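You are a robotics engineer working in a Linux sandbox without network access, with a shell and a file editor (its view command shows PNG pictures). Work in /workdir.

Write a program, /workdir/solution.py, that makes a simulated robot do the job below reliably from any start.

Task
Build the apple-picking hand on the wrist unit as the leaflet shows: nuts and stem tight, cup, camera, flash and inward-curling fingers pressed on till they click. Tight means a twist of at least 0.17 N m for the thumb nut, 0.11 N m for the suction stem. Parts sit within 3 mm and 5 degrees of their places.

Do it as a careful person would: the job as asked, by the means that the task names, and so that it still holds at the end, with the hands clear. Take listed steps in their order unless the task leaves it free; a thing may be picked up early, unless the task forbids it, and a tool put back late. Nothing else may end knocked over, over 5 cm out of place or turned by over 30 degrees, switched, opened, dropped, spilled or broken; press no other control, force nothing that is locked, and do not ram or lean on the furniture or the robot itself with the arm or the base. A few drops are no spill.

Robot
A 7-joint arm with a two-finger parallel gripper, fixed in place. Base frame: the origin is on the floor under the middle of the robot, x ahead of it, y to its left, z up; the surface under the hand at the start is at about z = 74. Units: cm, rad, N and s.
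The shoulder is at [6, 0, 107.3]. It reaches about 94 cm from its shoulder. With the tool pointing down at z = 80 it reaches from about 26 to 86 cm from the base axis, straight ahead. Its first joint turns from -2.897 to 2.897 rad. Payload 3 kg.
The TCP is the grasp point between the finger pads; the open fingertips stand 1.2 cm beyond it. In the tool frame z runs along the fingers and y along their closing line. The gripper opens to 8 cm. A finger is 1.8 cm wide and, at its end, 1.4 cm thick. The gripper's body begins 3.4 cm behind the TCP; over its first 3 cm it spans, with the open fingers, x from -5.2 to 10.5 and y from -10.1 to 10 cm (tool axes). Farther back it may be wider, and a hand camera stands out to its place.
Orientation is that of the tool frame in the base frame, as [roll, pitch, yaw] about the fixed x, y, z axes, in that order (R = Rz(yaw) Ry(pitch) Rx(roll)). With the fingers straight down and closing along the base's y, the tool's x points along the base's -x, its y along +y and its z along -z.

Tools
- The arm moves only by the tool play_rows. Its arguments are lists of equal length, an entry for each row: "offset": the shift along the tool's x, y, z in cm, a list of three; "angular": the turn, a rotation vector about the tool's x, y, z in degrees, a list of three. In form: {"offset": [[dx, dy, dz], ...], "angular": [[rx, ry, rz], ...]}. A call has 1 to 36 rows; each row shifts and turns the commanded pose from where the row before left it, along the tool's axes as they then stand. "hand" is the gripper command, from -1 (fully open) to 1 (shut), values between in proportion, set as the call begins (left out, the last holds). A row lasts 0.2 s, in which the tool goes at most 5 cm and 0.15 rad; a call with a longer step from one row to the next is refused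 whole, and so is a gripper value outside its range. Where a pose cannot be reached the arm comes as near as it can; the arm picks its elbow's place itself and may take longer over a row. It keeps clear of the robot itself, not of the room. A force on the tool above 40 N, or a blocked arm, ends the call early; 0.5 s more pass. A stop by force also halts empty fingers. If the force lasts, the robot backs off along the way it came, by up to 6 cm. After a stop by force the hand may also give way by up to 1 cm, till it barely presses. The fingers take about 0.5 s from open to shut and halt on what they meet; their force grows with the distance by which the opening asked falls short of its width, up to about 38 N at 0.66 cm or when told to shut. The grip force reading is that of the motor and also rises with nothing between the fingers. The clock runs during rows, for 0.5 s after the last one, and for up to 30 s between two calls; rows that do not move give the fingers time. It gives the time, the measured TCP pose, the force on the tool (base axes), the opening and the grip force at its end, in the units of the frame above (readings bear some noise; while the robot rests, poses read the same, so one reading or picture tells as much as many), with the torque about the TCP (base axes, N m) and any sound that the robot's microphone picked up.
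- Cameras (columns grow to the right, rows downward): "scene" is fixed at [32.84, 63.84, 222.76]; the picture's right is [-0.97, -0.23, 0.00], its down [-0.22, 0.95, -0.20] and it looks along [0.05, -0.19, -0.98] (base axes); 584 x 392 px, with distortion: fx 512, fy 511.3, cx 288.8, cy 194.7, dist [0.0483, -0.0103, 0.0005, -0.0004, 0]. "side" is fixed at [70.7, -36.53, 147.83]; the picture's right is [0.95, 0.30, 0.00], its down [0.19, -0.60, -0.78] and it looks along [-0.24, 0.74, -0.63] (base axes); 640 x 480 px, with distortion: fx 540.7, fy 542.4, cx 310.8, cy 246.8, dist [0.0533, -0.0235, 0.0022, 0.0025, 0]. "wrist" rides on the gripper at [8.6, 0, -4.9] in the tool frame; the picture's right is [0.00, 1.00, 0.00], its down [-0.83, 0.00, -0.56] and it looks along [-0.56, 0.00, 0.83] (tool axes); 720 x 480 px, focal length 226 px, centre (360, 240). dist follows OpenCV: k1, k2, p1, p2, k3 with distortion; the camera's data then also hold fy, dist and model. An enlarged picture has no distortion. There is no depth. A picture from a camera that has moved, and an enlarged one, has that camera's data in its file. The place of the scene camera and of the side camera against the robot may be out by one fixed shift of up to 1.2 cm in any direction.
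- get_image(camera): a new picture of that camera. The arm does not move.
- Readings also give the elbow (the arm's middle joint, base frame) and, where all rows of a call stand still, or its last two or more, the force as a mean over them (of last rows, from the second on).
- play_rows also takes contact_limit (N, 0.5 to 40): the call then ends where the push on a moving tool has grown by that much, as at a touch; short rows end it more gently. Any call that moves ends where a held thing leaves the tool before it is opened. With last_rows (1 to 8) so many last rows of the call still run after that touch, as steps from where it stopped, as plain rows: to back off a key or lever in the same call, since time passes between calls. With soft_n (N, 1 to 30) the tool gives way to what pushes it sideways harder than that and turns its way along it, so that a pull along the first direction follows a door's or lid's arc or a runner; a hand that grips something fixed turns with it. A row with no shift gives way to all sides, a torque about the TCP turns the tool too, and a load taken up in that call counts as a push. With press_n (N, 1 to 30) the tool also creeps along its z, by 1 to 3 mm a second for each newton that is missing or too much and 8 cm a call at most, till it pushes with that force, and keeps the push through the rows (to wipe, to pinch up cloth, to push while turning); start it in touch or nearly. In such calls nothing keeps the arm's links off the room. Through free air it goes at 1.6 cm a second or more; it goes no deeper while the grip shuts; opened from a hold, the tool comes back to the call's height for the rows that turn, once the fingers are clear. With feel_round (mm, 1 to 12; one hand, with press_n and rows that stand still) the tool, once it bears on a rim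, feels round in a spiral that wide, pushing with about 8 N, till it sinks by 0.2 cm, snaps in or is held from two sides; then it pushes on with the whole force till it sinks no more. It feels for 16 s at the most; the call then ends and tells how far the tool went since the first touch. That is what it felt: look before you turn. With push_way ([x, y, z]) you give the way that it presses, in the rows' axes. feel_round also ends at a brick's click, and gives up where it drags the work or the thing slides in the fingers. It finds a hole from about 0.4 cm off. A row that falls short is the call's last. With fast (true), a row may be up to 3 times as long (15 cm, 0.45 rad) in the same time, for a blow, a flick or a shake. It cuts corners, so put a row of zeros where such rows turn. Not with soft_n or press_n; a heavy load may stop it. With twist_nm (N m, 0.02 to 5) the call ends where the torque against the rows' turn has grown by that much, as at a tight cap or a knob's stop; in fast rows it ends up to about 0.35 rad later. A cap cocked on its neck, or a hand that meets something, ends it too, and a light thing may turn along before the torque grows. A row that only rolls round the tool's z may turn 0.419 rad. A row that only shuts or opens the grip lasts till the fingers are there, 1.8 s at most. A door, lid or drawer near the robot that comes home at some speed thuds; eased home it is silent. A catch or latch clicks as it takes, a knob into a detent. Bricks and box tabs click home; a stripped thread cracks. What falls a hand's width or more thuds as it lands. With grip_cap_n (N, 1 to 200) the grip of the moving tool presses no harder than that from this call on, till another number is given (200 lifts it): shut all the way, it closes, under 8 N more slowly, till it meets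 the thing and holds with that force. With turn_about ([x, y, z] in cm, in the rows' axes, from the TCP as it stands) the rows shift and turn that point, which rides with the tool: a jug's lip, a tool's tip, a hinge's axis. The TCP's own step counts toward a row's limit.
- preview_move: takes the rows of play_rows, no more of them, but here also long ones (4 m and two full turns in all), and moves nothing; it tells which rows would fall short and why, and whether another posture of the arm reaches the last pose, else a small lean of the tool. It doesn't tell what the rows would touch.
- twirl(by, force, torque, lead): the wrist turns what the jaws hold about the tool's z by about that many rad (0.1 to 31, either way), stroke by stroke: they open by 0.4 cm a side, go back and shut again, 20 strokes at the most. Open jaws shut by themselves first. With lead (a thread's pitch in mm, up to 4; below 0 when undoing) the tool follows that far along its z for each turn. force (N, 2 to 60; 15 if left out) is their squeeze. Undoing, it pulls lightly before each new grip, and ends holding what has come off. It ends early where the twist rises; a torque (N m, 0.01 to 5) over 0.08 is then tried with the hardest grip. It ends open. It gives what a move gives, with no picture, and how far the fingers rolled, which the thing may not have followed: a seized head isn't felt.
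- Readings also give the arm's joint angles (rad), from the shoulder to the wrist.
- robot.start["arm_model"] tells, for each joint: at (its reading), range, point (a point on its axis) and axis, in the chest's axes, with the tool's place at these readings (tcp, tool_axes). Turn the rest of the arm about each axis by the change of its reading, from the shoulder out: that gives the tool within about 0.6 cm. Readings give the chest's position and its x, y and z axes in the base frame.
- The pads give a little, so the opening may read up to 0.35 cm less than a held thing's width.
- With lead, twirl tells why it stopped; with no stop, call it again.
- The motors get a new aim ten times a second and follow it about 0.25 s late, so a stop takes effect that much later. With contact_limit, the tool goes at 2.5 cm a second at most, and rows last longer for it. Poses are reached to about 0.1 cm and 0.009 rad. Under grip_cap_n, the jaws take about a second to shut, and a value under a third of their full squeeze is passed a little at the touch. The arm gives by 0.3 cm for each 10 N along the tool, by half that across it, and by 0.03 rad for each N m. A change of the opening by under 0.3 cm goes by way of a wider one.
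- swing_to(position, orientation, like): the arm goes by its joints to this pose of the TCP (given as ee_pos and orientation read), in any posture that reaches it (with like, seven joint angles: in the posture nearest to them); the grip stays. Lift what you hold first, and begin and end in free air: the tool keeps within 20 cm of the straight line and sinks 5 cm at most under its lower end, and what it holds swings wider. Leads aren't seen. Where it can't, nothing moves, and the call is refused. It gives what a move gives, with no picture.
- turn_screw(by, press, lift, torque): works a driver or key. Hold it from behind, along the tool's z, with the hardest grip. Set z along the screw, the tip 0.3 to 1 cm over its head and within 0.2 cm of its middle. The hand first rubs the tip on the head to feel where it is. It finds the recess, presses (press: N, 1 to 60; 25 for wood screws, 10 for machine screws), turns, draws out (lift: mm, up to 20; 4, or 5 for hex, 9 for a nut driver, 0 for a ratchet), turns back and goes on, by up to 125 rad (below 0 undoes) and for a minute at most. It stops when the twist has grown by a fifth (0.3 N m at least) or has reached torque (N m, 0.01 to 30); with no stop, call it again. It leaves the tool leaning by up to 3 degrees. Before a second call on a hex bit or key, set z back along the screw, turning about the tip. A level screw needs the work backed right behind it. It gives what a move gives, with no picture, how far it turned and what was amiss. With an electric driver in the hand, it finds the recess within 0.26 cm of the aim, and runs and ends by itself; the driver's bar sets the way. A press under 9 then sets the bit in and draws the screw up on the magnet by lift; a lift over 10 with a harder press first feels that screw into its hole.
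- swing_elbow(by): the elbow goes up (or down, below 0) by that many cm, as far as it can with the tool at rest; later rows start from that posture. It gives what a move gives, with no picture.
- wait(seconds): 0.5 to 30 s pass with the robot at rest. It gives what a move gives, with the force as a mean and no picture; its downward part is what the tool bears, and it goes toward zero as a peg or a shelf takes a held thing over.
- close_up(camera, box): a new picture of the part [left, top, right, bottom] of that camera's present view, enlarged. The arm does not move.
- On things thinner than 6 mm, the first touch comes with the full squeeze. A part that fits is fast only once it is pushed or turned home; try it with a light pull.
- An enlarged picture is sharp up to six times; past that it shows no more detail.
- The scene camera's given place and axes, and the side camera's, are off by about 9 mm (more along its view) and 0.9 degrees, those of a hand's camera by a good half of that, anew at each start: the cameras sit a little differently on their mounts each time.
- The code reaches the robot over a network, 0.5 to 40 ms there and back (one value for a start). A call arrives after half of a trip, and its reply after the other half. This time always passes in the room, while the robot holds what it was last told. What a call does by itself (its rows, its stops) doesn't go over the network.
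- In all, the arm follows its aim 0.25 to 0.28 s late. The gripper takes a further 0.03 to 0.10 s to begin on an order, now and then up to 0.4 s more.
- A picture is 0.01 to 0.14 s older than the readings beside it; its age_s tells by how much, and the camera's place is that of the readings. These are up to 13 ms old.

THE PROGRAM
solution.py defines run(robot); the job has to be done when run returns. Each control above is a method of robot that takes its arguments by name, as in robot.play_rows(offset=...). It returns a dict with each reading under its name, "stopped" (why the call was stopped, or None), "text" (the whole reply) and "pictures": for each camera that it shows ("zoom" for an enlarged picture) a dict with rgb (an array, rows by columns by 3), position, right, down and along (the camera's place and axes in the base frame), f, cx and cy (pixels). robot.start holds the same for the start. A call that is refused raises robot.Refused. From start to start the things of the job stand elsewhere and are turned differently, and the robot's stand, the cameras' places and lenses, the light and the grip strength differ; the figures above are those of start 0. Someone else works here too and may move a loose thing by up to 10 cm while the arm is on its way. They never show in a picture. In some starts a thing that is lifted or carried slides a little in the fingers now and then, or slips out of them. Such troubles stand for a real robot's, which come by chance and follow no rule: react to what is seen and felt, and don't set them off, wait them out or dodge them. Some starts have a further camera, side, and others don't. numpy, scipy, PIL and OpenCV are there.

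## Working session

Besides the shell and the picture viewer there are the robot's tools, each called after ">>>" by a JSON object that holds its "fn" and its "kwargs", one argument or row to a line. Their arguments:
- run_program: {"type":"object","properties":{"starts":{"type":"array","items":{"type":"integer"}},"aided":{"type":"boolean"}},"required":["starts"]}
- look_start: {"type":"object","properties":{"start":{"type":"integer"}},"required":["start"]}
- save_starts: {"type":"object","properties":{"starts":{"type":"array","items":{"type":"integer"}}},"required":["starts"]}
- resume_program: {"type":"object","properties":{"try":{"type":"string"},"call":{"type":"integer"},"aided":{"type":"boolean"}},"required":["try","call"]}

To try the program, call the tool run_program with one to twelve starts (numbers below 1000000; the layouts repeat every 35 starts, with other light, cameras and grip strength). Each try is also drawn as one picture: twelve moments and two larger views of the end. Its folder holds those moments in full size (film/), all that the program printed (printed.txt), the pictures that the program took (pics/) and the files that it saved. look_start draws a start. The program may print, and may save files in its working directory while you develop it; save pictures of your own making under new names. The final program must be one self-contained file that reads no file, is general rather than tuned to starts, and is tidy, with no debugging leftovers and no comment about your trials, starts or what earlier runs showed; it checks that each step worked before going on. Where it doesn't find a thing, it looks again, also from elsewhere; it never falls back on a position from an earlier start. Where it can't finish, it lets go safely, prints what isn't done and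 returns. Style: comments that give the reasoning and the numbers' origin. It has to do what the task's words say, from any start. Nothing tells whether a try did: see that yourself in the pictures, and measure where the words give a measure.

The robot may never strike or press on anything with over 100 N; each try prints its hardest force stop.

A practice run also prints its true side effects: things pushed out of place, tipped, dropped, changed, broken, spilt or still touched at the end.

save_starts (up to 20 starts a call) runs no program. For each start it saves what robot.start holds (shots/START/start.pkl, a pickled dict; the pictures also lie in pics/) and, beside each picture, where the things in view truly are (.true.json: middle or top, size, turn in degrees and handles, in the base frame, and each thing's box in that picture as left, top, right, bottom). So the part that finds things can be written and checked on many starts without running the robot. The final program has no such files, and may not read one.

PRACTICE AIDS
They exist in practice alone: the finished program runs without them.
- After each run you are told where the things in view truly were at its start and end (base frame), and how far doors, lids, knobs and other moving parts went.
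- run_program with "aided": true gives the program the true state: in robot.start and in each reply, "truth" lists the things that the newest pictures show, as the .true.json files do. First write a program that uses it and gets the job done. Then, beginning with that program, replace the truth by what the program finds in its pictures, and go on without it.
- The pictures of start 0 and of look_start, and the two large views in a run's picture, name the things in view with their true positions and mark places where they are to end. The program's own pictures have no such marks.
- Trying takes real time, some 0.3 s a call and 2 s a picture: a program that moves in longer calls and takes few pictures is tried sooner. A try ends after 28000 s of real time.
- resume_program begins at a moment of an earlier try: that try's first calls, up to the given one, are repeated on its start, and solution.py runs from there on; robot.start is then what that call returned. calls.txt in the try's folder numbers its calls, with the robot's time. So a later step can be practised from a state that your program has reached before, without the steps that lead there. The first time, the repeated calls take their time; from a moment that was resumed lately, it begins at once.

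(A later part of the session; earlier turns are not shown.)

```bash
cd /workdir && ls && ls dev && wc -l solution.py dev/src/*.py && cat dev/x_drop2.py && cat dev/x_log.py
```

```text
__pycache__
bak
dev
pics
runs
shots
solution.py
start0
ba0.py
base0.py
build.py
dbg.py
e2.py
ed.py
exp1.py
exp2.py
fit_parts.py
fit_parts2.py
fit_unit.py
fit_unit2.py
geo.py
lib.py
lint.py
mc.py
mk_scenes.py
mont.py
odd.sh
rv.py
scene2.pkl
scene3.pkl
scene6.pkl
scenes.pkl
shapefit.py
show.sh
src
t_a.py
t_b.py
t_cal.py
t_dir.py
t_mc.py
t_plan.py
t_prof.py
t_rum.py
t_seq.py
t_stats.py
t_survey.py
t_sv.py
t_unit.py
tw.py
unit.pkl
unit2.pkl
units.pkl
x_drop.py
x_drop2.py
x_exp.py
x_log.py
x_survey.py
  2196 solution.py
   229 dev/src/a_geometry.py
   203 dev/src/b_shapes.py
   292 dev/src/c_vision.py
   228 dev/src/d_arm.py
   229 dev/src/e_scene.py
   476 dev/src/f_plan.py
   539 dev/src/g_job.py
  4392 total


# ---- practice only: short builds with parts let go on their way, and drags
_DROPS = {(48.1, 41.0): {4: 0.0, 5: 0.3, 6: 0.55}, (73, -5.0): {2: 0.6, 4: 0.2, 5: 0.5, 6: 0.0}, (61.9, 40.8): {1: 0.5, 4: 0.4, 5: 0.0, 6: 0.6},
          (45.4, -44.7): {0: 0.6, 3: 0.6, 4: 0.6, 5: 0.65, 6: 0.1}, (68.0, -5.0): 'drag', (54.5, 35.2): 'drag'}
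_done = set()
def seats(f=seats):
    s = f(); return s[:4] + s[-3:]
def _truth(j, name):
    r = j.arm.robot.get_image(camera='scene'); t = r.get('truth', []); t = t['things'] if isinstance(t, dict) else t
    return ['%s y%s t%s' % (apply(inv(j.scene.unit.pose), x['centre']), x['yaw'], x['tilt']) for x in t if x['name'] == name]
def _mine(j): return _DROPS[min(_DROPS, key=lambda k: norm(np.array(k) - j.scene.unit.place[:2]))]
def _carry(self, plan, f=Job.carry):
    n = len(self.built); D = _mine(self)
    if D != 'drag' and n in D and n not in _done and plan.seat:
        _done.add(n); arm = self.arm; share = D[n]
        a, b = arm.at @ self.in_hand, plan.put.part
        T = pose((1 - share) * a[:3, 3] + share * b[:3, 3], (b if share > 0.5 else a)[:3, :3]) @ inv(self.in_hand)
        self.travel(T); arm.rest(4, opening=8.0); arm.rest(5, opening=0.0)
        log('DROPPED', plan.thing.kind.name, 'from', U(arm.at @ self.in_hand), 'to', _truth(self, plan.thing.kind.name))
        raise Trouble('dropped on purpose')
    return f(self, plan)
Job.carry = _carry
def _drags(self):
    for kind in (GEAR, KNUCKLE, NUT, CAMERA, COVER, FLASH, FINGER, FINGER, FINGER):
        things = sorted(self.scene.of_kind(kind), key=lambda t: (t.upright, -norm((t.place - self.arm.shoulder)[:2])))
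        plan = things and self.planner.drag(things[0]); log('DRAGTEST', kind.name, plan and _plan(plan), _truth(self, kind.name))
        if plan:
            try: self.drag(plan)
            except Trouble as e: log('after', e, _truth(self, kind.name))
    for kind in (FINGER, FINGER, FINGER, KNUCKLE, CAMERA, NUT):     # rough grasps, also aslant
        things = sorted(self.scene.of_kind(kind), key=lambda t: (t.upright, -norm((t.place - self.arm.shoulder)[:2])))
        if not things: continue
        t = things[0]; keep = rough_grasps; want = (0.5, 0.8, 1.0, 0.2, 0.2, 0.4)[len(_done)]; _done.add(len(_done))
        off = lambda g: np.arcsin(min(1, abs(g.pose[2, 1]))) if not t.upright else np.arcsin(min(np.abs(g.pose[:2, 1])))
        globals()['rough_grasps'] = lambda th: [g for g in keep(th) if off(g) > want]
        plan = self.planner.parking(t, [t.pose], rough=True); globals()['rough_grasps'] = keep
        log('ROUGHTEST', kind.name, plan and (_plan(plan), off(plan.grasp) / DEG), _truth(self, kind.name))
        try:
            if plan: self.transfer(plan)
        except Trouble as e:
            log('trouble', e)
            if self.held: self.abandon()
        log('after', _truth(self, kind.name))
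def _step2(self, seat, f=Job.step):
    if _mine(self) == 'drag':
        _drags(self); return False
    if not f(self, seat):
        log('GAVE UP', seat.kind.name, _truth(self, seat.kind.name)); self.built.append((seat, self.scene.unit))
    return True
Job.step = _step2
def _seek(self, kind, near=None, f=Job.seek):
    self.fails = getattr(self, 'fails', {}); k = (kind.name, len(self.built))
    if self.fails.get(k, 0) >= 1: return False
    r = f(self, kind, near); self.fails[k] = self.fails.get(k, 0) + (not r); return r
Job.seek = _seek
# ---- development harness (not part of the final program)
import pickle, time, traceback, os
np.set_printoptions(precision=2, suppress=True, linewidth=220)
_L = []; _calls = [0]; _t0 = time.time(); _JOB = [None]; _VIEWS = []; _CK = []
def log(*a):
    j = _JOB[0]; _L.append('[%d %.0f/%.0f] ' % (_calls[0], j.arm.reply['time_s'] if j else 0, time.time() - _t0) + ' '.join(map(str, a)))
def U(T):
    s = _JOB[0].scene
    if s is None: return T[:3, 3]
    Q = inv(s.unit.pose) @ T
    return '%s y%.1f t%.1f' % (Q[:3, 3], np.degrees(bearing_of(Q[:3, 0])), np.degrees(np.arccos(min(1, abs(Q[2, 2])))))
class _Robot:
    def __init__(s, r): s._r = r; s.start = r.start; s.Refused = r.Refused
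    def __getattr__(s, n):
        def f(**k):
            r = getattr(s._r, n)(**k); _calls[0] += 1
            if 'ee_pos' in r and n != 'close_up':
                T = pose(r['ee_pos'], Rotation.from_euler('xyz', r['orientation']).as_matrix())
                o = {a: (np.round(b, 2).tolist() if a != 'offset' else len(b)) for a, b in k.items() if a not in ('angular', 'push_way')}
                log('    .', n[:4], ' '.join('%s=%s' % (a[:4], b) for a, b in o.items()), '->', U(T), 'F', np.array(r.get('mean force', r['contact_force'])), 'Tz %.2f' % r['wrist_torque'][2],
                    'w %.2f' % r['grip_width'], 'q7 %.2f' % r['joint angles'][6], r.get('heard') or '', ('STOP ' + r['stopped'].replace('the force on the tool changed by as much as was asked', 'contact').split('; the commanded')[0]) if r['stopped'] else '', r.get('fingers rolled', ''), r.get('strokes', ''))
                if 'truth' in r and n == 'play_rows': _JOB[0].truth = r['truth']
            return r
        return f
def _wrap(cls, name, show):
    f = getattr(cls, name)
    def g(self, *a, **k):
        t = time.process_time()
        try: r = f(self, *a, **k)
        except Trouble as e: log(name, 'TROUBLE', e); raise
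        log(name, show(self, r, *a, **k), '(%.0fs)' % (time.process_time() - t)); return r
    setattr(cls, name, g)
def _plan(p):
    if isinstance(p, Drag): return 'DRAG %s from %s tool %s run %s' % (p.thing.kind.name, U(p.thing.pose), U(p.pose), p.run)
    return '%s%s from %s grasp %s lean %.0f/%.0f cost %.1f+%.1f+%.1f open %.1f laden %d to %s' % ('' if p.seat else 'ROUGH ' if p.grasp.rough else 'PARK ', p.thing.kind.name, U(p.thing.pose), p.grasp.pose[:3, 3], lean_of(p.pick.pose) / DEG if p.pick else -1, lean_of(p.put.pose) / DEG, p.grasp.cost, p.pick.cost if p.pick else 0, p.put.cost, p.pick.opening if p.pick else 0, len(p.pick.way_laden) if p.pick else 0, U(p.put.part))
_like = likeness; _LIKES = []
def likeness(*a, **k):
    r = _like(*a, **k); _LIKES.append(r); return r
def _likes():
    s = ' '.join('%.2f/%.1f' % x for x in _LIKES[-12:]); _LIKES.clear(); return s
_wrap(Job, 'next_plan', lambda s, r, seat: r and '== ' + _plan(r))
_wrap(Job, 'survey', lambda s, r: 'unit %s %.2f mount %s %s missing %s' % (s.scene.unit.place, np.degrees(bearing_of(s.scene.unit.pose[:3, 0])), s.arm.lens.mount[:3, 3], rotvec(s.arm.lens.mount[:3, :3]) * 1000, [k.name for k in s.scene.missing()]))
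_wrap(Scene, 'discover', lambda s, r, *a: (_likes() and '') + 'least %.2f ' % a[-1] + '; '.join('%s %s %.2f' % (t.kind.name[-6:], U(t.pose), _like(t, a[0], s.besides(t))[0]) for t in r))
_wrap(Scene, 'rummage', lambda s, r, k, *a: '%s %s %s %s' % (k.name, r, r and U(s.things[-1].pose), _likes()))
_wrap(Job, 'forget_moved', lambda s, r, *a: '%s %s' % ([t.kind.name for t in r], _likes()))
_wrap(Job, 'measure', lambda s, r, t, target: '%s h=%s %s d=%s %s' % (t.kind.name, r and round(r, 2), U(t.pose), (t.pose - target)[:3, 3], _likes()))
for _n in ('lower', 'press', 'turn_down', 'tighten', 'seek', 'abandon', 'park', 'finish'): _wrap(Job, _n, lambda s, r, *a: r)
_wrap(Job, 'carry', lambda s, r, p: '' if r is p else 'REPLAN ' + _plan(r))
_wrap(Job, 'take', lambda s, r, p: 'vs plan %s %s bias %s %s %s' % ((s.in_hand - inv(p.grasp.pose))[:3, 3], rotvec(s.in_hand[:3, :3] @ p.grasp.pose[:3, :3]) / DEG, (s.first_sight[2] @ s.in_hand - s.in_hand)[:3, 3], rotvec(s.first_sight[2][:3, :3]) / DEG, _likes()))
_wrap(Job, 'transfer', lambda s, r, *a: ''); _wrap(Job, 'secure', lambda s, r, *a: '')
def _refit(self, thing, views, f=Job.refit):
    T = thing.pose; r = f(self, thing, views); log('refit', thing.kind.name, r, (thing.pose - T)[:3, 3], '%.1f' % (apart(T, thing.pose)[1] / DEG), _likes()); return r
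Job.refit = _refit
def _hold(self, plan, f=Job.check_hold):
    H = self.in_hand; _LIKES.clear()
    try: f(self, plan)
    finally: log('hold', self.held.kind.name, 'foot', (self.in_hand - H)[:3, 3], 'turn', rotvec(self.in_hand[:3, :3] @ H[:3, :3].T) / DEG, _likes())
Job.check_hold = _hold
def _view(self, p, aim, f=Arm.view):
    j = _JOB[0]
    _VIEWS.append(dict(call=_calls[0], pic={k: (np.asarray(x, np.uint8) if k == 'rgb' else x) for k, x in p.items()}, at=self.at, width=self.width, aim=aim, held=j.in_hand if j.held else None,
                       things=[(t.kind.name, t.pose, t.loose, t is j.held) for t in j.scene.things] if j.scene else []))
    _VIEWS[-1]['pic']['rgb'] = cv2.imencode('.png', _VIEWS[-1]['pic']['rgb'])[1]
    return f(self, p, aim)
Arm.view = _view
def _state(j):
    return dict(call=_calls[0], things=[(t.kind.name, t.pose, t.loose) for t in j.scene.things], outline=j.scene.outline, mount=j.arm.lens.mount, offsets=list(j.arm.lens.offsets), aim=j.arm.aim,
                built=[j.scene.things.index(t) for _, t in j.built], model=j.arm.robot.start['arm_model'])
def _step(self, seat, f=Job.step):
    _CK.append(_state(self)); return f(self, seat)
Job.step = _step
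def _init(self, robot, f=Job.__init__):
    f(self, robot); _JOB[0] = self
Job.__init__ = _init
_RESUME = None
def _resume(robot):
    ck = pickle.loads(__import__('base64').b64decode(_RESUME)); _calls[0] = ck['call']
    robot.start = dict(robot.start, arm_model=ck['model'], pictures=dict(wrist=dict(rgb=np.zeros((480, 720, 3)), f=ck['f'], cx=360, cy=240)))
    def find(j):
        K = {k.name: k for k in PARTS + (UNIT, LEAFLET, PEG_BOARD)}; T = [Thing(K[n], p, l) for n, p, l in ck['things']]
        j.scene = Scene(T[0]); j.scene.things = T; j.scene.outline = ck['outline']; j.planner = Planner(j.scene, j.arm)
        j.arm.lens.mount = ck['mount']; j.arm.lens.offsets = ck['offsets']; j.arm.aim = ck['aim']; j.skip = list(ck['built']); j.left = ck.get('steps', 99)
    def step(j, seat, f=Job.step):
        if j.skip: j.built.append((seat, j.scene.things[j.skip.pop(0)])); return True
        j.left -= 1
        return j.left >= 0 and f(j, seat)
    Job.find_the_unit = find; Job.survey = lambda j: None; Job.step = step
def run(robot, f=run):
    robot = _Robot(robot)
    if _RESUME: _resume(robot)
    try: f(robot)
    except BaseException: log(traceback.format_exc()); print(traceback.format_exc()[-600:])
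    finally:
        open('log.txt', 'w').write('\n'.join(_L) + '\n'); j = _JOB[0]
        pickle.dump(dict(views=_VIEWS, ck=_CK, mount=j.arm.lens.mount, offsets=j.arm.lens.offsets, f=robot.start['pictures']['wrist']['f'], things=[(t.kind.name, t.pose, t.loose) for t in j.scene.things] if j.scene else []), open('dev.pkl', 'wb'))
        print('robot %.0f s, real %.0f s, cpu %.0f s, %d calls, %d pictures' % (j.arm.reply['time_s'], time.time() - _t0, time.process_time(), _calls[0], len(_VIEWS)))
```

```bash
cd /workdir && cat dev/src/g_job.py
```

```text
# ---------------------------------------------------------------- the job

TABLE_GUESS = 74.0      # from the robot's description; the survey measures the true height
TOUCH = 5               # N; the least push that stands clear of the force sensor's noise while moving
EMPTY = 0.4             # jaws that are shut further hold nothing; the thinnest hold is 1 cm
SPARE_TWIST = 0.04      # N m beyond the least; three times the error of four readings' mean
PITCH = 0.1             # of the threads: a nut sinks 0.6 cm in about 35 rad


class Job:
    """Surveys the table and builds the parts in, one after the other."""

    def __init__(self, robot):
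        self.arm = Arm(robot)
        self.scene = self.planner = None
        self.held = self.in_hand = None         # the thing in the jaws, and its pose in the tool frame
        self.first_sight = None                 # the jaws' width then, its likeness, and the seeing's error
        self.placed = None                      # the transfer whose part is on the unit but not yet secured
        self.doubts = []                        # what could not be made sure of
        self.built = []                         # (seat, thing) for each step that is done

    # -- getting about

    def must(self, ran, doing):
        if not ran:
            raise Trouble(f'stopped while {doing}: {self.arm.stopped}')

    def travel(self, goal, opening=None):
        """Takes the hand up, over everything, and to the goal or as near above it as is safe."""
        arm = self.arm
        path = arm.swing(goal)
        heights = self.planner.safe_heights(path, max(arm.width, opening or 0), self.held, self.in_hand)
        heights[[0, -1]] = np.maximum(heights[[0, -1]], (arm.aim[2, 3], goal[2, 3]))
        heights = np.minimum(np.maximum.accumulate(heights), np.maximum.accumulate(heights[::-1])[::-1])
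        path = [shifted(T, (height - T[2, 3]) * Z) for T, height in zip(path, heights)]
        if heights[0] > arm.aim[2, 3] + 0.3:
            self.must(arm.move(shifted(arm.aim, (heights[0] - arm.aim[2, 3]) * Z), step=2.5), 'rising')
        rows = arm.paced(path[1:])
        self.must(arm.play(rows + rows[-1:], opening), 'travelling')

    def feel_along(self, poses, doing):
        """Goes through those poses slowly, and stops at any touch."""
        for T in poses:
            self.must(self.arm.move(T, contact_limit=TOUCH), doing)

    def look_from(self, point, bearing, out=11, up=36, pitch=20 * DEG):
        """Takes the camera that far out from a point toward a bearing, and that far above it."""
        T = pointing_down((0, 0, 0), bearing, pitch)
        eye = point + out * heading(bearing) + up * Z
        self.travel(self.arm.eased(shifted(T, eye - (T @ CAMERA_ON_TOOL)[:3, 3])), 8.0)

    # -- finding things

    def overviews(self):
        """The first picture, and then, as far as they are asked for, others from high over the table."""
        arm = self.arm
        ahead = bearing_of(arm.at[:3, 3] - arm.shoulder)
        yield arm.view(arm.robot.start['pictures']['wrist'], np.r_[arm.at[:2, 3], TABLE_GUESS])
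        for turn, out in ((0, 55), (35, 58), (0, 68), (-35, 58)):
            bearing = ahead + turn * DEG
            below = np.r_[arm.shoulder[:2], TABLE_GUESS] + out * heading(bearing)
            arm.move(shifted(arm.aim, max(0, below[2] + 40 - arm.aim[2, 3]) * Z))
            arm.play(arm.paced(arm.swing(pointing_down(below + 40 * Z, bearing + np.pi, 15 * DEG))), 8.0)
            yield arm.look(below + lathe((60, 0)))

    def tour(self):
        """Pictures of the whole table from its front and its back, and of the unit from each station.

        The low stations hold the tool at another angle, which tells the table's height
        from the camera's place on the hand.
        """
        scene, arm = self.scene, self.arm
        tiles, close, wide = [], [], []
        for side in (-1, 1):
            bearing = bearing_of(scene.unit.pose[:3, 1] * side)
            for x, low in ((28, False), (-6, False), (-40, False), (0, True))[::-side]:
                x += 12 * (side > 0 and not low)
                self.look_from(scene.at(x, 0), bearing, **dict(out=14, up=22, pitch=-20 * DEG) if low else {})
                reach = 20 if low else 29
                tiles.append(arm.look(apply(scene.unit.pose, box(x - reach, x + reach, -22, 22, 0, 0))))
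                close.append(arm.look(scene.unit.corners, 0.5))
                if abs(x) < 10 and not low:
                    wide.append(arm.look(apply(scene.unit.pose, box(-40, 40, -22, 30, 0, 15))))
        return tiles, close, wide

    def survey(self):
        """Finds the unit, calibrates the camera on it, and then finds all else."""
        arm = self.arm
        for view in self.overviews():
            arm.lens.mount = pose()
            found = find_unit(view, arm.shoulder, TABLE_GUESS)
            if found:
                scene = self.scene = Scene(found)
                self.planner = Planner(scene, arm)
                tiles, close, wide = self.tour()
                if scene.calibrate(close):
                    break
        else:
            raise Trouble('The wrist unit was not found.')
        scene.find_leaflet(tiles + wide)
        scene.trace_table(tiles + wide)
        for least in (SURE, LIKELY):
            scene.discover(tiles, scene.unit.place, 62, least)

    def seek(self, kind, near=None):
        """Looks for one more thing of that kind: round a place from three sides, then everywhere."""
        scene, arm = self.scene, self.arm
        if kind not in scene.missing():
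            return True

        def found(views, middle, radius, levels):
            return any(thing.kind is kind for least in levels for thing in scene.discover(views, middle, radius, least))

        views = []
        if near is not None:
            near = np.r_[near[:2], scene.table]
            for turn in (np.pi / 2, np.pi, -np.pi / 2):
                self.look_from(near, bearing_of(near - arm.shoulder) + turn, out=10, up=28)
                views.append(arm.look(near + lathe((17, 0), (12, TALLEST))))
            if found(views, near, 17, (SURE, LIKELY)):
                return True
        tiles, close, _ = self.tour()
        self.forget_moved(tiles)
        return (found(tiles, scene.unit.place, 62, (SURE, LIKELY))
                or scene.rummage(kind, close[1:-1], scene.unit.place, 16)
                or bool(views) and scene.rummage(kind, views, near, 17)
                or found(tiles, scene.unit.place, 62, (GONE + 0.05,)))

    def refit(self, thing, views):
        """Corrects a loose thing's pose by new pictures.  Tells whether it may still be where it was."""
        ways = LEVEL if thing.kind.fold or not thing.upright else SLIDE
        score, sights, T = best_fit(thing.kind, [thing.pose], views, self.scene.besides(thing), ways)
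        if sights > 0.3 and score > GONE:
            thing.pose = T
        return sights <= 0.3 or score > GONE

    def forget_moved(self, views, near=None):
        """Drops the loose things that the pictures don't bear out from the scene, and returns them."""
        moved = []
        for thing in self.scene.things:
            if thing.loose and (near is None or norm((thing.place - near)[:2]) < 20):
                score, sights = likeness(thing, views, self.scene.besides(thing))
                if sights > 0.5 and score < LIKELY and not self.refit(thing, views):
                    moved.append(thing)
        self.scene.things = self.scene.besides(*moved)
        return moved

    def lost(self, things, where=None):
        """Finds things again that are not where they were; what was planned with them is void."""
        self.scene.things = self.scene.besides(*things)
        for thing in things:
            self.seek(thing.kind, thing.place if where is None else where)
        raise Trouble(' and '.join(f'a {thing.kind.name}' for thing in things) + ' had to be found again')

    # -- taking

    def approach(self, plan):
        """Brings the open hand before the part, looking twice on the way.  Returns the grasp's pose."""
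        arm, thing, end = self.arm, plan.thing, plan.pick
        planned = thing.pose
        self.travel(shifted(end.pose, end.way_open[-1]), end.opening)
        moved = self.forget_moved([arm.look(thing.place + lathe((16, 0), (10, TALLEST)))], thing.place)
        if moved:
            self.lost(moved)
        self.feel_along([shifted(end.pose, end.way_open[-1])], 'coming down')
        if not self.refit(thing, [arm.look(thing.corners, 1.0)]):
            self.lost([thing])
        T = thing.pose @ inv(planned) @ end.pose
        shift, turn = apart(T, end.pose)
        if shift > 0.4 or turn > 5 * DEG:
            raise Trouble(f'the {thing.kind.name} has shifted')
        return T

    def grip(self, plan, T):
        """Goes in to T along the planned way and shuts the jaws on the part."""
        arm, end = self.arm, plan.pick
        if arm.home_in(T, contact_limit=TOUCH):
            if plan.grasp.rough:                # shut slowly, or the part is flung away as it swivels
                arm.rest(12, opening=0.0, grip_cap_n=4)
            arm.rest(4, opening=0.0, grip_cap_n=200)
            # The pads give by up to 0.35 cm; a part that is gripped askew reads wider.
            if (EMPTY if plan.grasp.rough else plan.grasp.width - 0.5) < arm.width < end.opening - 0.3:
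                return
        self.planner.shunned.append(T)
        arm.rest(4, opening=end.opening)
        arm.move(shifted(arm.aim, end.way_open[-1]), contact_limit=2 * TOUCH)
        self.lost([plan.thing])

    def size_up(self, plan):
        """Sees how the part sits in the jaws, which have centred it and, unless it jams, turned it into line."""
        arm, thing = self.arm, plan.thing
        views, others = [arm.look(thing.corners, 1.5)], self.scene.besides(thing)
        in_line = arm.at @ inv(plan.grasp.pose)
        starts = [shifted(in_line, (thing.pose - in_line)[2, 3] * Z), thing.pose]
        if plan.grasp.rough:
            middle = arm.at[:3, 3]
            starts = [pose(middle, yaw=turn * DEG) @ pose(-middle) @ starts[0]
                      for turn in sorted(range(-75, 76, 15), key=abs)]
        elif arm.width > plan.grasp.width + 0.05:
            starts.reverse()
        ways = FREE if not thing.upright else LEVEL if thing.kind.fold else SLIDE
        score, sights, T = best_fit(thing.kind, starts, views, others, ways, SURE + 0.1)
        seen = sights > 0.3 and score > GONE
        thing.pose = T if seen else starts[0]
        self.held, self.in_hand = thing, inv(arm.at) @ thing.pose
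        score, _, T = best_fit(thing.kind, [thing.pose], views, others, self.slides())
        error = inv(arm.at) @ T @ inv(self.in_hand)
        self.first_sight = (arm.width, min(score, 0.8), error) if seen else (arm.width, 0.7, pose())

    def take(self, plan):
        """Picks the part up.  One that catches on something is put back."""
        arm = self.arm
        plan.thing.pose = plan.pick.part        # of the poses that look alike, the one that the plan counts with
        self.grip(plan, self.approach(plan))
        self.size_up(plan)
        start = arm.aim
        try:
            self.feel_along([shifted(start, offset) for offset in plan.pick.way_laden], 'lifting')
        except Trouble:
            if arm.width > EMPTY:
                self.planner.shunned.append(start)
                arm.move(start, contact_limit=TOUCH)
                self.let_go(plan.pick)
            raise

    # -- carrying

    def slides(self):
        """The ways in which the held part can move between the pads."""
        x, y, z = self.arm.at[:3, :3].T
        lever = self.held.middle - self.arm.at[:3, 3]
        ways = [np.r_[x, 0, 0, 0], np.r_[z, 0, 0, 0], np.r_[np.cross(y, lever), y]]
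        return np.array(ways + [np.r_[0, 0, 0, self.held.pose[:3, 2]]] * (self.held.kind is COVER))

    def check_hold(self, plan):
        """Sees whether the part has slid in the fingers, and if so how it sits now.

        One picture misjudges distance and tilt a little.  So the pose is kept while the part
        shows in the same spot, and else corrected by the error that the first picture showed.
        """
        arm, thing = self.arm, self.held
        if arm.width < EMPTY:
            raise Trouble(f'the {thing.kind.name} has fallen')
        thing.pose = arm.at @ self.in_hand
        width, first_score, error = self.first_sight
        if abs(arm.width - width) > 0.12:       # it was jammed askew, and has come into line
            return self.size_up(plan)
        views, others = [arm.look(thing.corners, 1.5)], self.scene.besides(thing)
        score, _, T = best_fit(thing.kind, [thing.pose], views, others, np.c_[arm.at[:3, :2].T, np.zeros((2, 3))])
        if score > first_score - 0.12 and apart(T, thing.pose)[0] < 0.1:
            return
        starts = [arm.at @ pose((x, 0, z), rot(pitch * Y)) @ error @ self.in_hand
                  for pitch, x, z in itertools.product((0, 0.2, -0.2, 0.5, -0.5), (0, 0.7, -0.7), (0, 0.7, -0.7))]
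        score, _, T = best_fit(thing.kind, starts, views, others, self.slides(), first_score - 0.08)
        if score < GONE:
            raise Trouble(f'the {thing.kind.name} is not seen in the fingers')
        self.in_hand = inv(error) @ inv(arm.at) @ T
        thing.pose = arm.at @ self.in_hand

    def adapted(self, plan):
        """That plan, or a new one if the part sits otherwise in the fingers than it counts with."""
        thing, seat, goal = plan.thing, plan.seat, plan.put.part
        shift, turn = apart(goal @ inv(self.in_hand), plan.put.pose)
        if shift < 0.3 and turn < 4 * DEG:
            return plan
        held = Grasp(inv(self.in_hand), plan.grasp.width, rough=plan.grasp.rough)
        plan = (seat and self.planner.transfer(thing, goal @ thing.kind.twins(), seat, held=held)
                or self.planner.parking(thing, [pose(), *thing.sides(), thing.pose], held=held))
        if not plan:
            raise Trouble(f'the {thing.kind.name} sits badly in the fingers')
        return plan

    def carry(self, plan):
        """Brings the part over where it is to go.  Returns the plan, made anew if the part has slid."""
        arm, done = self.arm, None
        for _ in range(5):
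            plan = self.adapted(plan)
            if plan is done:
                return plan
            goal, seat, done = plan.put.part, plan.seat, plan
            above = shifted(goal, (self.scene.table + seat.guide - goal[2, 3] + 1.5 if seat else 2.0) * Z)
            self.travel(above @ inv(self.in_hand))
            if not arm.move(above @ inv(self.in_hand), contact_limit=TOUCH):
                self.must(arm.move(shifted(arm.aim, 1.5 * Z)), 'carrying')
            self.check_hold(plan)
        raise Trouble(f'the {plan.thing.kind.name} keeps sliding in the fingers')

    def height_over(self, goal):
        return (self.arm.at @ self.in_hand)[2, 3] - goal[2, 3]

    def unload(self):
        """Aims the tool at where it is, so that it pushes on nothing."""
        arm = self.arm
        arm.move(pose(arm.at[:3, 3], arm.aim[:3, :3]))

    def let_go(self, end):
        arm, thing = self.arm, self.held
        self.unload()
        thing.pose, self.held = arm.at @ self.in_hand, None
        arm.rest(4, opening=end.opening)
        start = arm.aim
        self.feel_along([shifted(start, offset) for offset in end.way_open], 'drawing back')

    def park(self, plan):
        """Sets the part down on the table and sees that it stays as it was put."""
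        arm, thing, goal = self.arm, plan.thing, plan.put.part
        if arm.home_in(shifted(goal, 0.6 * Z) @ inv(self.in_hand), contact_limit=TOUCH):
            arm.move(shifted(arm.aim, -0.9 * Z), step=0.1, contact_limit=2.5)
        self.let_go(plan.put)
        thing.pose, thing.parked = plan.put.rest, thing.parked + 1
        if not self.refit(thing, [arm.look(thing.corners, 1.0)]):
            self.lost([thing])

    def drag(self, plan):
        """Draws a part out under a light fingertip; the pads hold it better than the table does."""
        arm, above = self.arm, shifted(plan.pose, Z)
        self.travel(shifted(above, plan.run), 0.0)
        self.feel_along([shifted(above, plan.run), above], 'reaching in')
        if not arm.move(shifted(above, -1.6 * Z), step=0.1, contact_limit=2):
            arm.move(shifted(arm.aim, plan.run), step=0.3, press_n=3, push_way=arm.downward())
        arm.move(shifted(above, plan.run), contact_limit=TOUCH)
        self.lost([plan.thing], plan.thing.middle + plan.run)

    def abandon(self):
        """Gets rid of whatever is in the jaws, gently and on a free spot, and finds it again."""
        arm, thing, scene = self.arm, self.held, self.scene
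        back = thing.place - arm.at[:3, 3]      # a fall is noticed late, so it lies some way back
        where = arm.at[:3, 3] + unit(back) * min(norm(back) / 2, 10)
        if arm.width > EMPTY:
            where = self.planner.free_spots(thing)[0]
            self.travel(arm.eased(pose(where, arm.aim[:3, :3])))
            arm.move(pose(where + Z, arm.aim[:3, :3]), step=0.3, contact_limit=3)
            self.unload()
            arm.rest(4, opening=min(arm.width + 2, 8.0))
        self.held = None
        scene.things.remove(thing)
        self.seek(thing.kind, where)

    # -- building in

    def lower(self, seat, goal):
        """Leads the part down its guide; tells whether it got to where it rests, or is pressed from."""
        arm, foot = self.arm, self.in_hand[:3, 3]
        above = shifted(goal, (self.scene.table + seat.guide + 0.3 - goal[2, 3]) * Z) @ inv(self.in_hand)
        if not arm.home_in(above, foot, contact_limit=TOUCH):
            return False
        beyond = 0.3 if seat.click or seat.torque else 0.0 if seat.early else 0.15
        enough = 0.5 if seat.click else 0.25    # whatever could catch a part lies higher than that
        for limit in (4, 8, 14, None, 8):
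            if limit:
                arm.move(shifted(arm.aim, -(self.height_over(goal) + beyond) * Z), step=0.15, contact_limit=limit)
            else:                               # it bears on the guide's rim
                arm.rest(10, press_n=8, feel_round=3, push_way=arm.downward())
            if arm.width < EMPTY or self.height_over(goal) < enough:
                return arm.width > EMPTY
            self.unload()                       # this also gives way to a chamfer's sideways push
        return False

    def press(self):
        """Presses ever harder till the part clicks; one that wasn't heard to is tried with a light pull."""
        arm = self.arm
        for force in (10, 20, 30):
            arm.rest(5, press_n=force, push_way=arm.downward())
            if any('snap' in sound for sound in arm.heard):
                return True
        self.unload()
        return not arm.move(shifted(arm.aim, 0.3 * Z), step=0.05, contact_limit=2.5)

    def measure(self, thing, target):
        """How far above its place a part sits, by new pictures; None if it isn't seen on its guide."""
        arm = self.arm
        for turn in (0, 2, -2):
            if turn:
                self.travel(arm.eased(arm.aim @ pose(yaw=turn)))
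            view = arm.look(apply(target, thing.kind.shape.corners), 1.5)
            score, sights, T = best_fit(thing.kind, [shifted(target, z * Z) for z in (0, 0.6, 1.2)], [view],
                                        self.scene.besides(thing), RAISED, SURE + 0.15)
            # The distance holds to 0.3 cm only, but the guide keeps the part within 0.05 cm of its axis.
            off, ray = (T - target)[:3, 3], unit(apply(T, thing.kind.shape.middle) - view.eye)
            along = -(off[:2] @ ray[:2]) / (ray[:2] @ ray[:2] + (0.05 / 0.3) ** 2)
            height = off[2] + along * ray[2]
            if sights > 0.3 and score > GONE and norm((off + along * ray)[:2]) < 0.3 and height > -0.3:
                thing.pose = shifted(T, (along if height > 0.25 else -off[2] / ray[2]) * ray)
                return height
        return None

    def tighten(self, least):
        """Turns on in small steps with the hardest grip; returns the most twist that the part has borne.

        A twist that stays while the arm rests proves the part that tight.  Near 0.2 N m the
        pads begin to slip, and bite anew on each of the head's flats, 0.75 rad apart.
        """
        arm, borne = self.arm, 0.0
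        arm.rest(5, opening=0.0, grip_cap_n=200)
        while borne < least + SPARE_TWIST and arm.last_joint < arm.roll_range[1] - 0.2:
            self.must(arm.roll(0.06), 'tightening')
            if arm.reply['wrist_torque'][2] > least + SPARE_TWIST - 0.02:
                borne = max(borne, arm.twist(4))
        return borne

    def turn_down(self, seat, thing, target):
        """Runs a screwed part down its thread and tightens it; tells whether it is surely tight.

        The strokes are as long as the wrist allows.  Their grip is so light that it slips
        rather than overtighten the part.
        """
        arm, opening = self.arm, thing.kind.holds[0][2] + 0.8
        first, last = arm.roll_range + (0.15, -0.15)
        T = arm.rolled(np.r_[target[:2, 3], thing.pose[2, 3] + seat.grip], -Z, first + 0.2)
        self.travel(T, opening)
        self.must(arm.home_in(T, contact_limit=TOUCH), 'coming down')
        for _ in range(10):
            arm.rest(5, opening=0.0, grip_cap_n=8)
            if not arm.roll(last - arm.last_joint, PITCH, twist_nm=0.06) and 'torque' in arm.stopped:
                break
            arm.roll(first - arm.last_joint, wait=2, opening=opening)
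        arm.roll(min(0, last - 2.5 - arm.last_joint), wait=2, opening=opening)      # room for three flats
        borne = self.tighten(seat.torque)
        arm.rest(4, opening=opening)
        self.feel_along([shifted(arm.aim, 4 * Z)], 'drawing back')
        return borne > seat.torque + SPARE_TWIST / 2

    def put_on(self, plan):
        """Puts the held part on its guide, and presses it on if it is one that clicks; tells if it went on."""
        arm, seat = self.arm, plan.seat
        arm.heard.clear()
        if not (self.lower(seat, plan.put.part) and (not seat.click or self.press())):
            self.planner.shunned.append(plan.put.pose)
            self.unload()
            arm.move(shifted(arm.aim, (self.scene.table + seat.guide + 1.5 - (arm.at @ self.in_hand)[2, 3]) * Z),
                     step=0.3)
            return False
        plan.thing.loose, self.placed = not seat.click, plan
        self.let_go(plan.put)
        return True

    def secure(self):
        """Sees that the part just put on sits in its place, and screws it down if it has a thread.

        What has clicked, or has been turned onto its thread, is never pulled at again.
        """
        thing, seat = self.placed.thing, self.placed.seat
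        target = shifted(self.placed.put.part, -seat.early * Z)
        height, tight = self.measure(thing, target), not seat.torque
        for _ in range(3):
            if seat.torque and height is not None and not (tight and height < 0.25):
                thing.loose = False
                tight = self.turn_down(seat, thing, target)
                height = self.measure(thing, target)
        self.placed = None
        if height is None:
            self.lost([thing], target[:3, 3])
        if height > 0.25 and thing.loose:
            raise Trouble(f'the {thing.kind.name} is not home')
        if seat.torque and (height > 0.25 or not tight):
            self.doubts.append(f'A {thing.kind.name} could not be shown to be down and tight.')
        thing.loose = False
        self.built.append((seat, thing))

    def target_of(self, seat):
        """A finger follows its knuckle, which has some play in its channel."""
        target = self.scene.unit.pose @ seat.pose
        if seat.kind is FINGER:
            knuckle = min(self.scene.of_kind(KNUCKLE), key=lambda thing: norm(thing.place - target[:3, 3]))
            target = pose(np.r_[apply(knuckle.pose, 0.8 * X)[:2], target[2, 3]], target[:3, :3])
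        return target

    def next_plan(self, seat):
        """The next move for a step: for a part that has been parked, else for the nearest that allows one.

        Where none does, they may have been seen wrongly and are sought anew.
        """
        scene = self.scene
        for tries_left in (2, 1, 0):
            loose = [thing for thing in scene.of_kind(seat.kind) if thing.loose]
            for thing in sorted(loose, key=lambda thing: (not thing.parked, norm(thing.place - scene.unit.place))):
                plan = self.planner.next_move(thing, seat, self.target_of(seat))
                if plan:
                    return plan
            if tries_left:
                self.planner.shunned.clear()
                scene.things = scene.besides(*loose)
                for near in [thing.place for thing in loose] or [None]:
                    self.seek(seat.kind, near)
        print(f'No {seat.kind.name} ' + ('can be reached.' if loose else 'was found.'))
        return None

    def transfer(self, plan):
        """Takes a part and parks it, or puts it on the unit."""
        self.take(plan)
        for _ in range(3):
            plan = self.carry(plan)
            if not plan.seat:
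                return self.park(plan)
            if self.put_on(plan):
                return None
        raise Trouble(f'the {plan.thing.kind.name} would not go on')

    def step(self, seat):
        """Builds one part in; tells whether that has worked."""
        for _ in range(24):
            try:
                if self.held:
                    self.abandon()
                if self.placed:
                    self.secure()
                    return True
                plan = self.next_plan(seat)
                if not plan:
                    break
                (self.drag if isinstance(plan, Drag) else self.transfer)(plan)
            except Trouble as trouble:
                print(f'{seat.kind.name}: {trouble}')
        return False

    def build(self):
        """The steps depend on each other, so the first that fails ends the work."""
        self.survey()
        for seat in seats():
            if not self.step(seat):
                break

    def finish(self):
        """Leaves the jaws empty and the hand high over the table's front."""
        if self.held:
            self.abandon()
        if self.scene:
            self.look_from(self.scene.at(0, -10), bearing_of(-self.scene.unit.pose[:3, 1]))


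def run(robot):
    job = Job(robot)
    for stage in (job.build, job.finish):
        try:
            stage()
        except Trouble as trouble:
            print(trouble)
    left = [seat.kind.name for seat in seats()[len(job.built):]]
    print('Not done: ' + ', '.join(left) if left else 'The hand is built.', *job.doubts, sep='\n')
```

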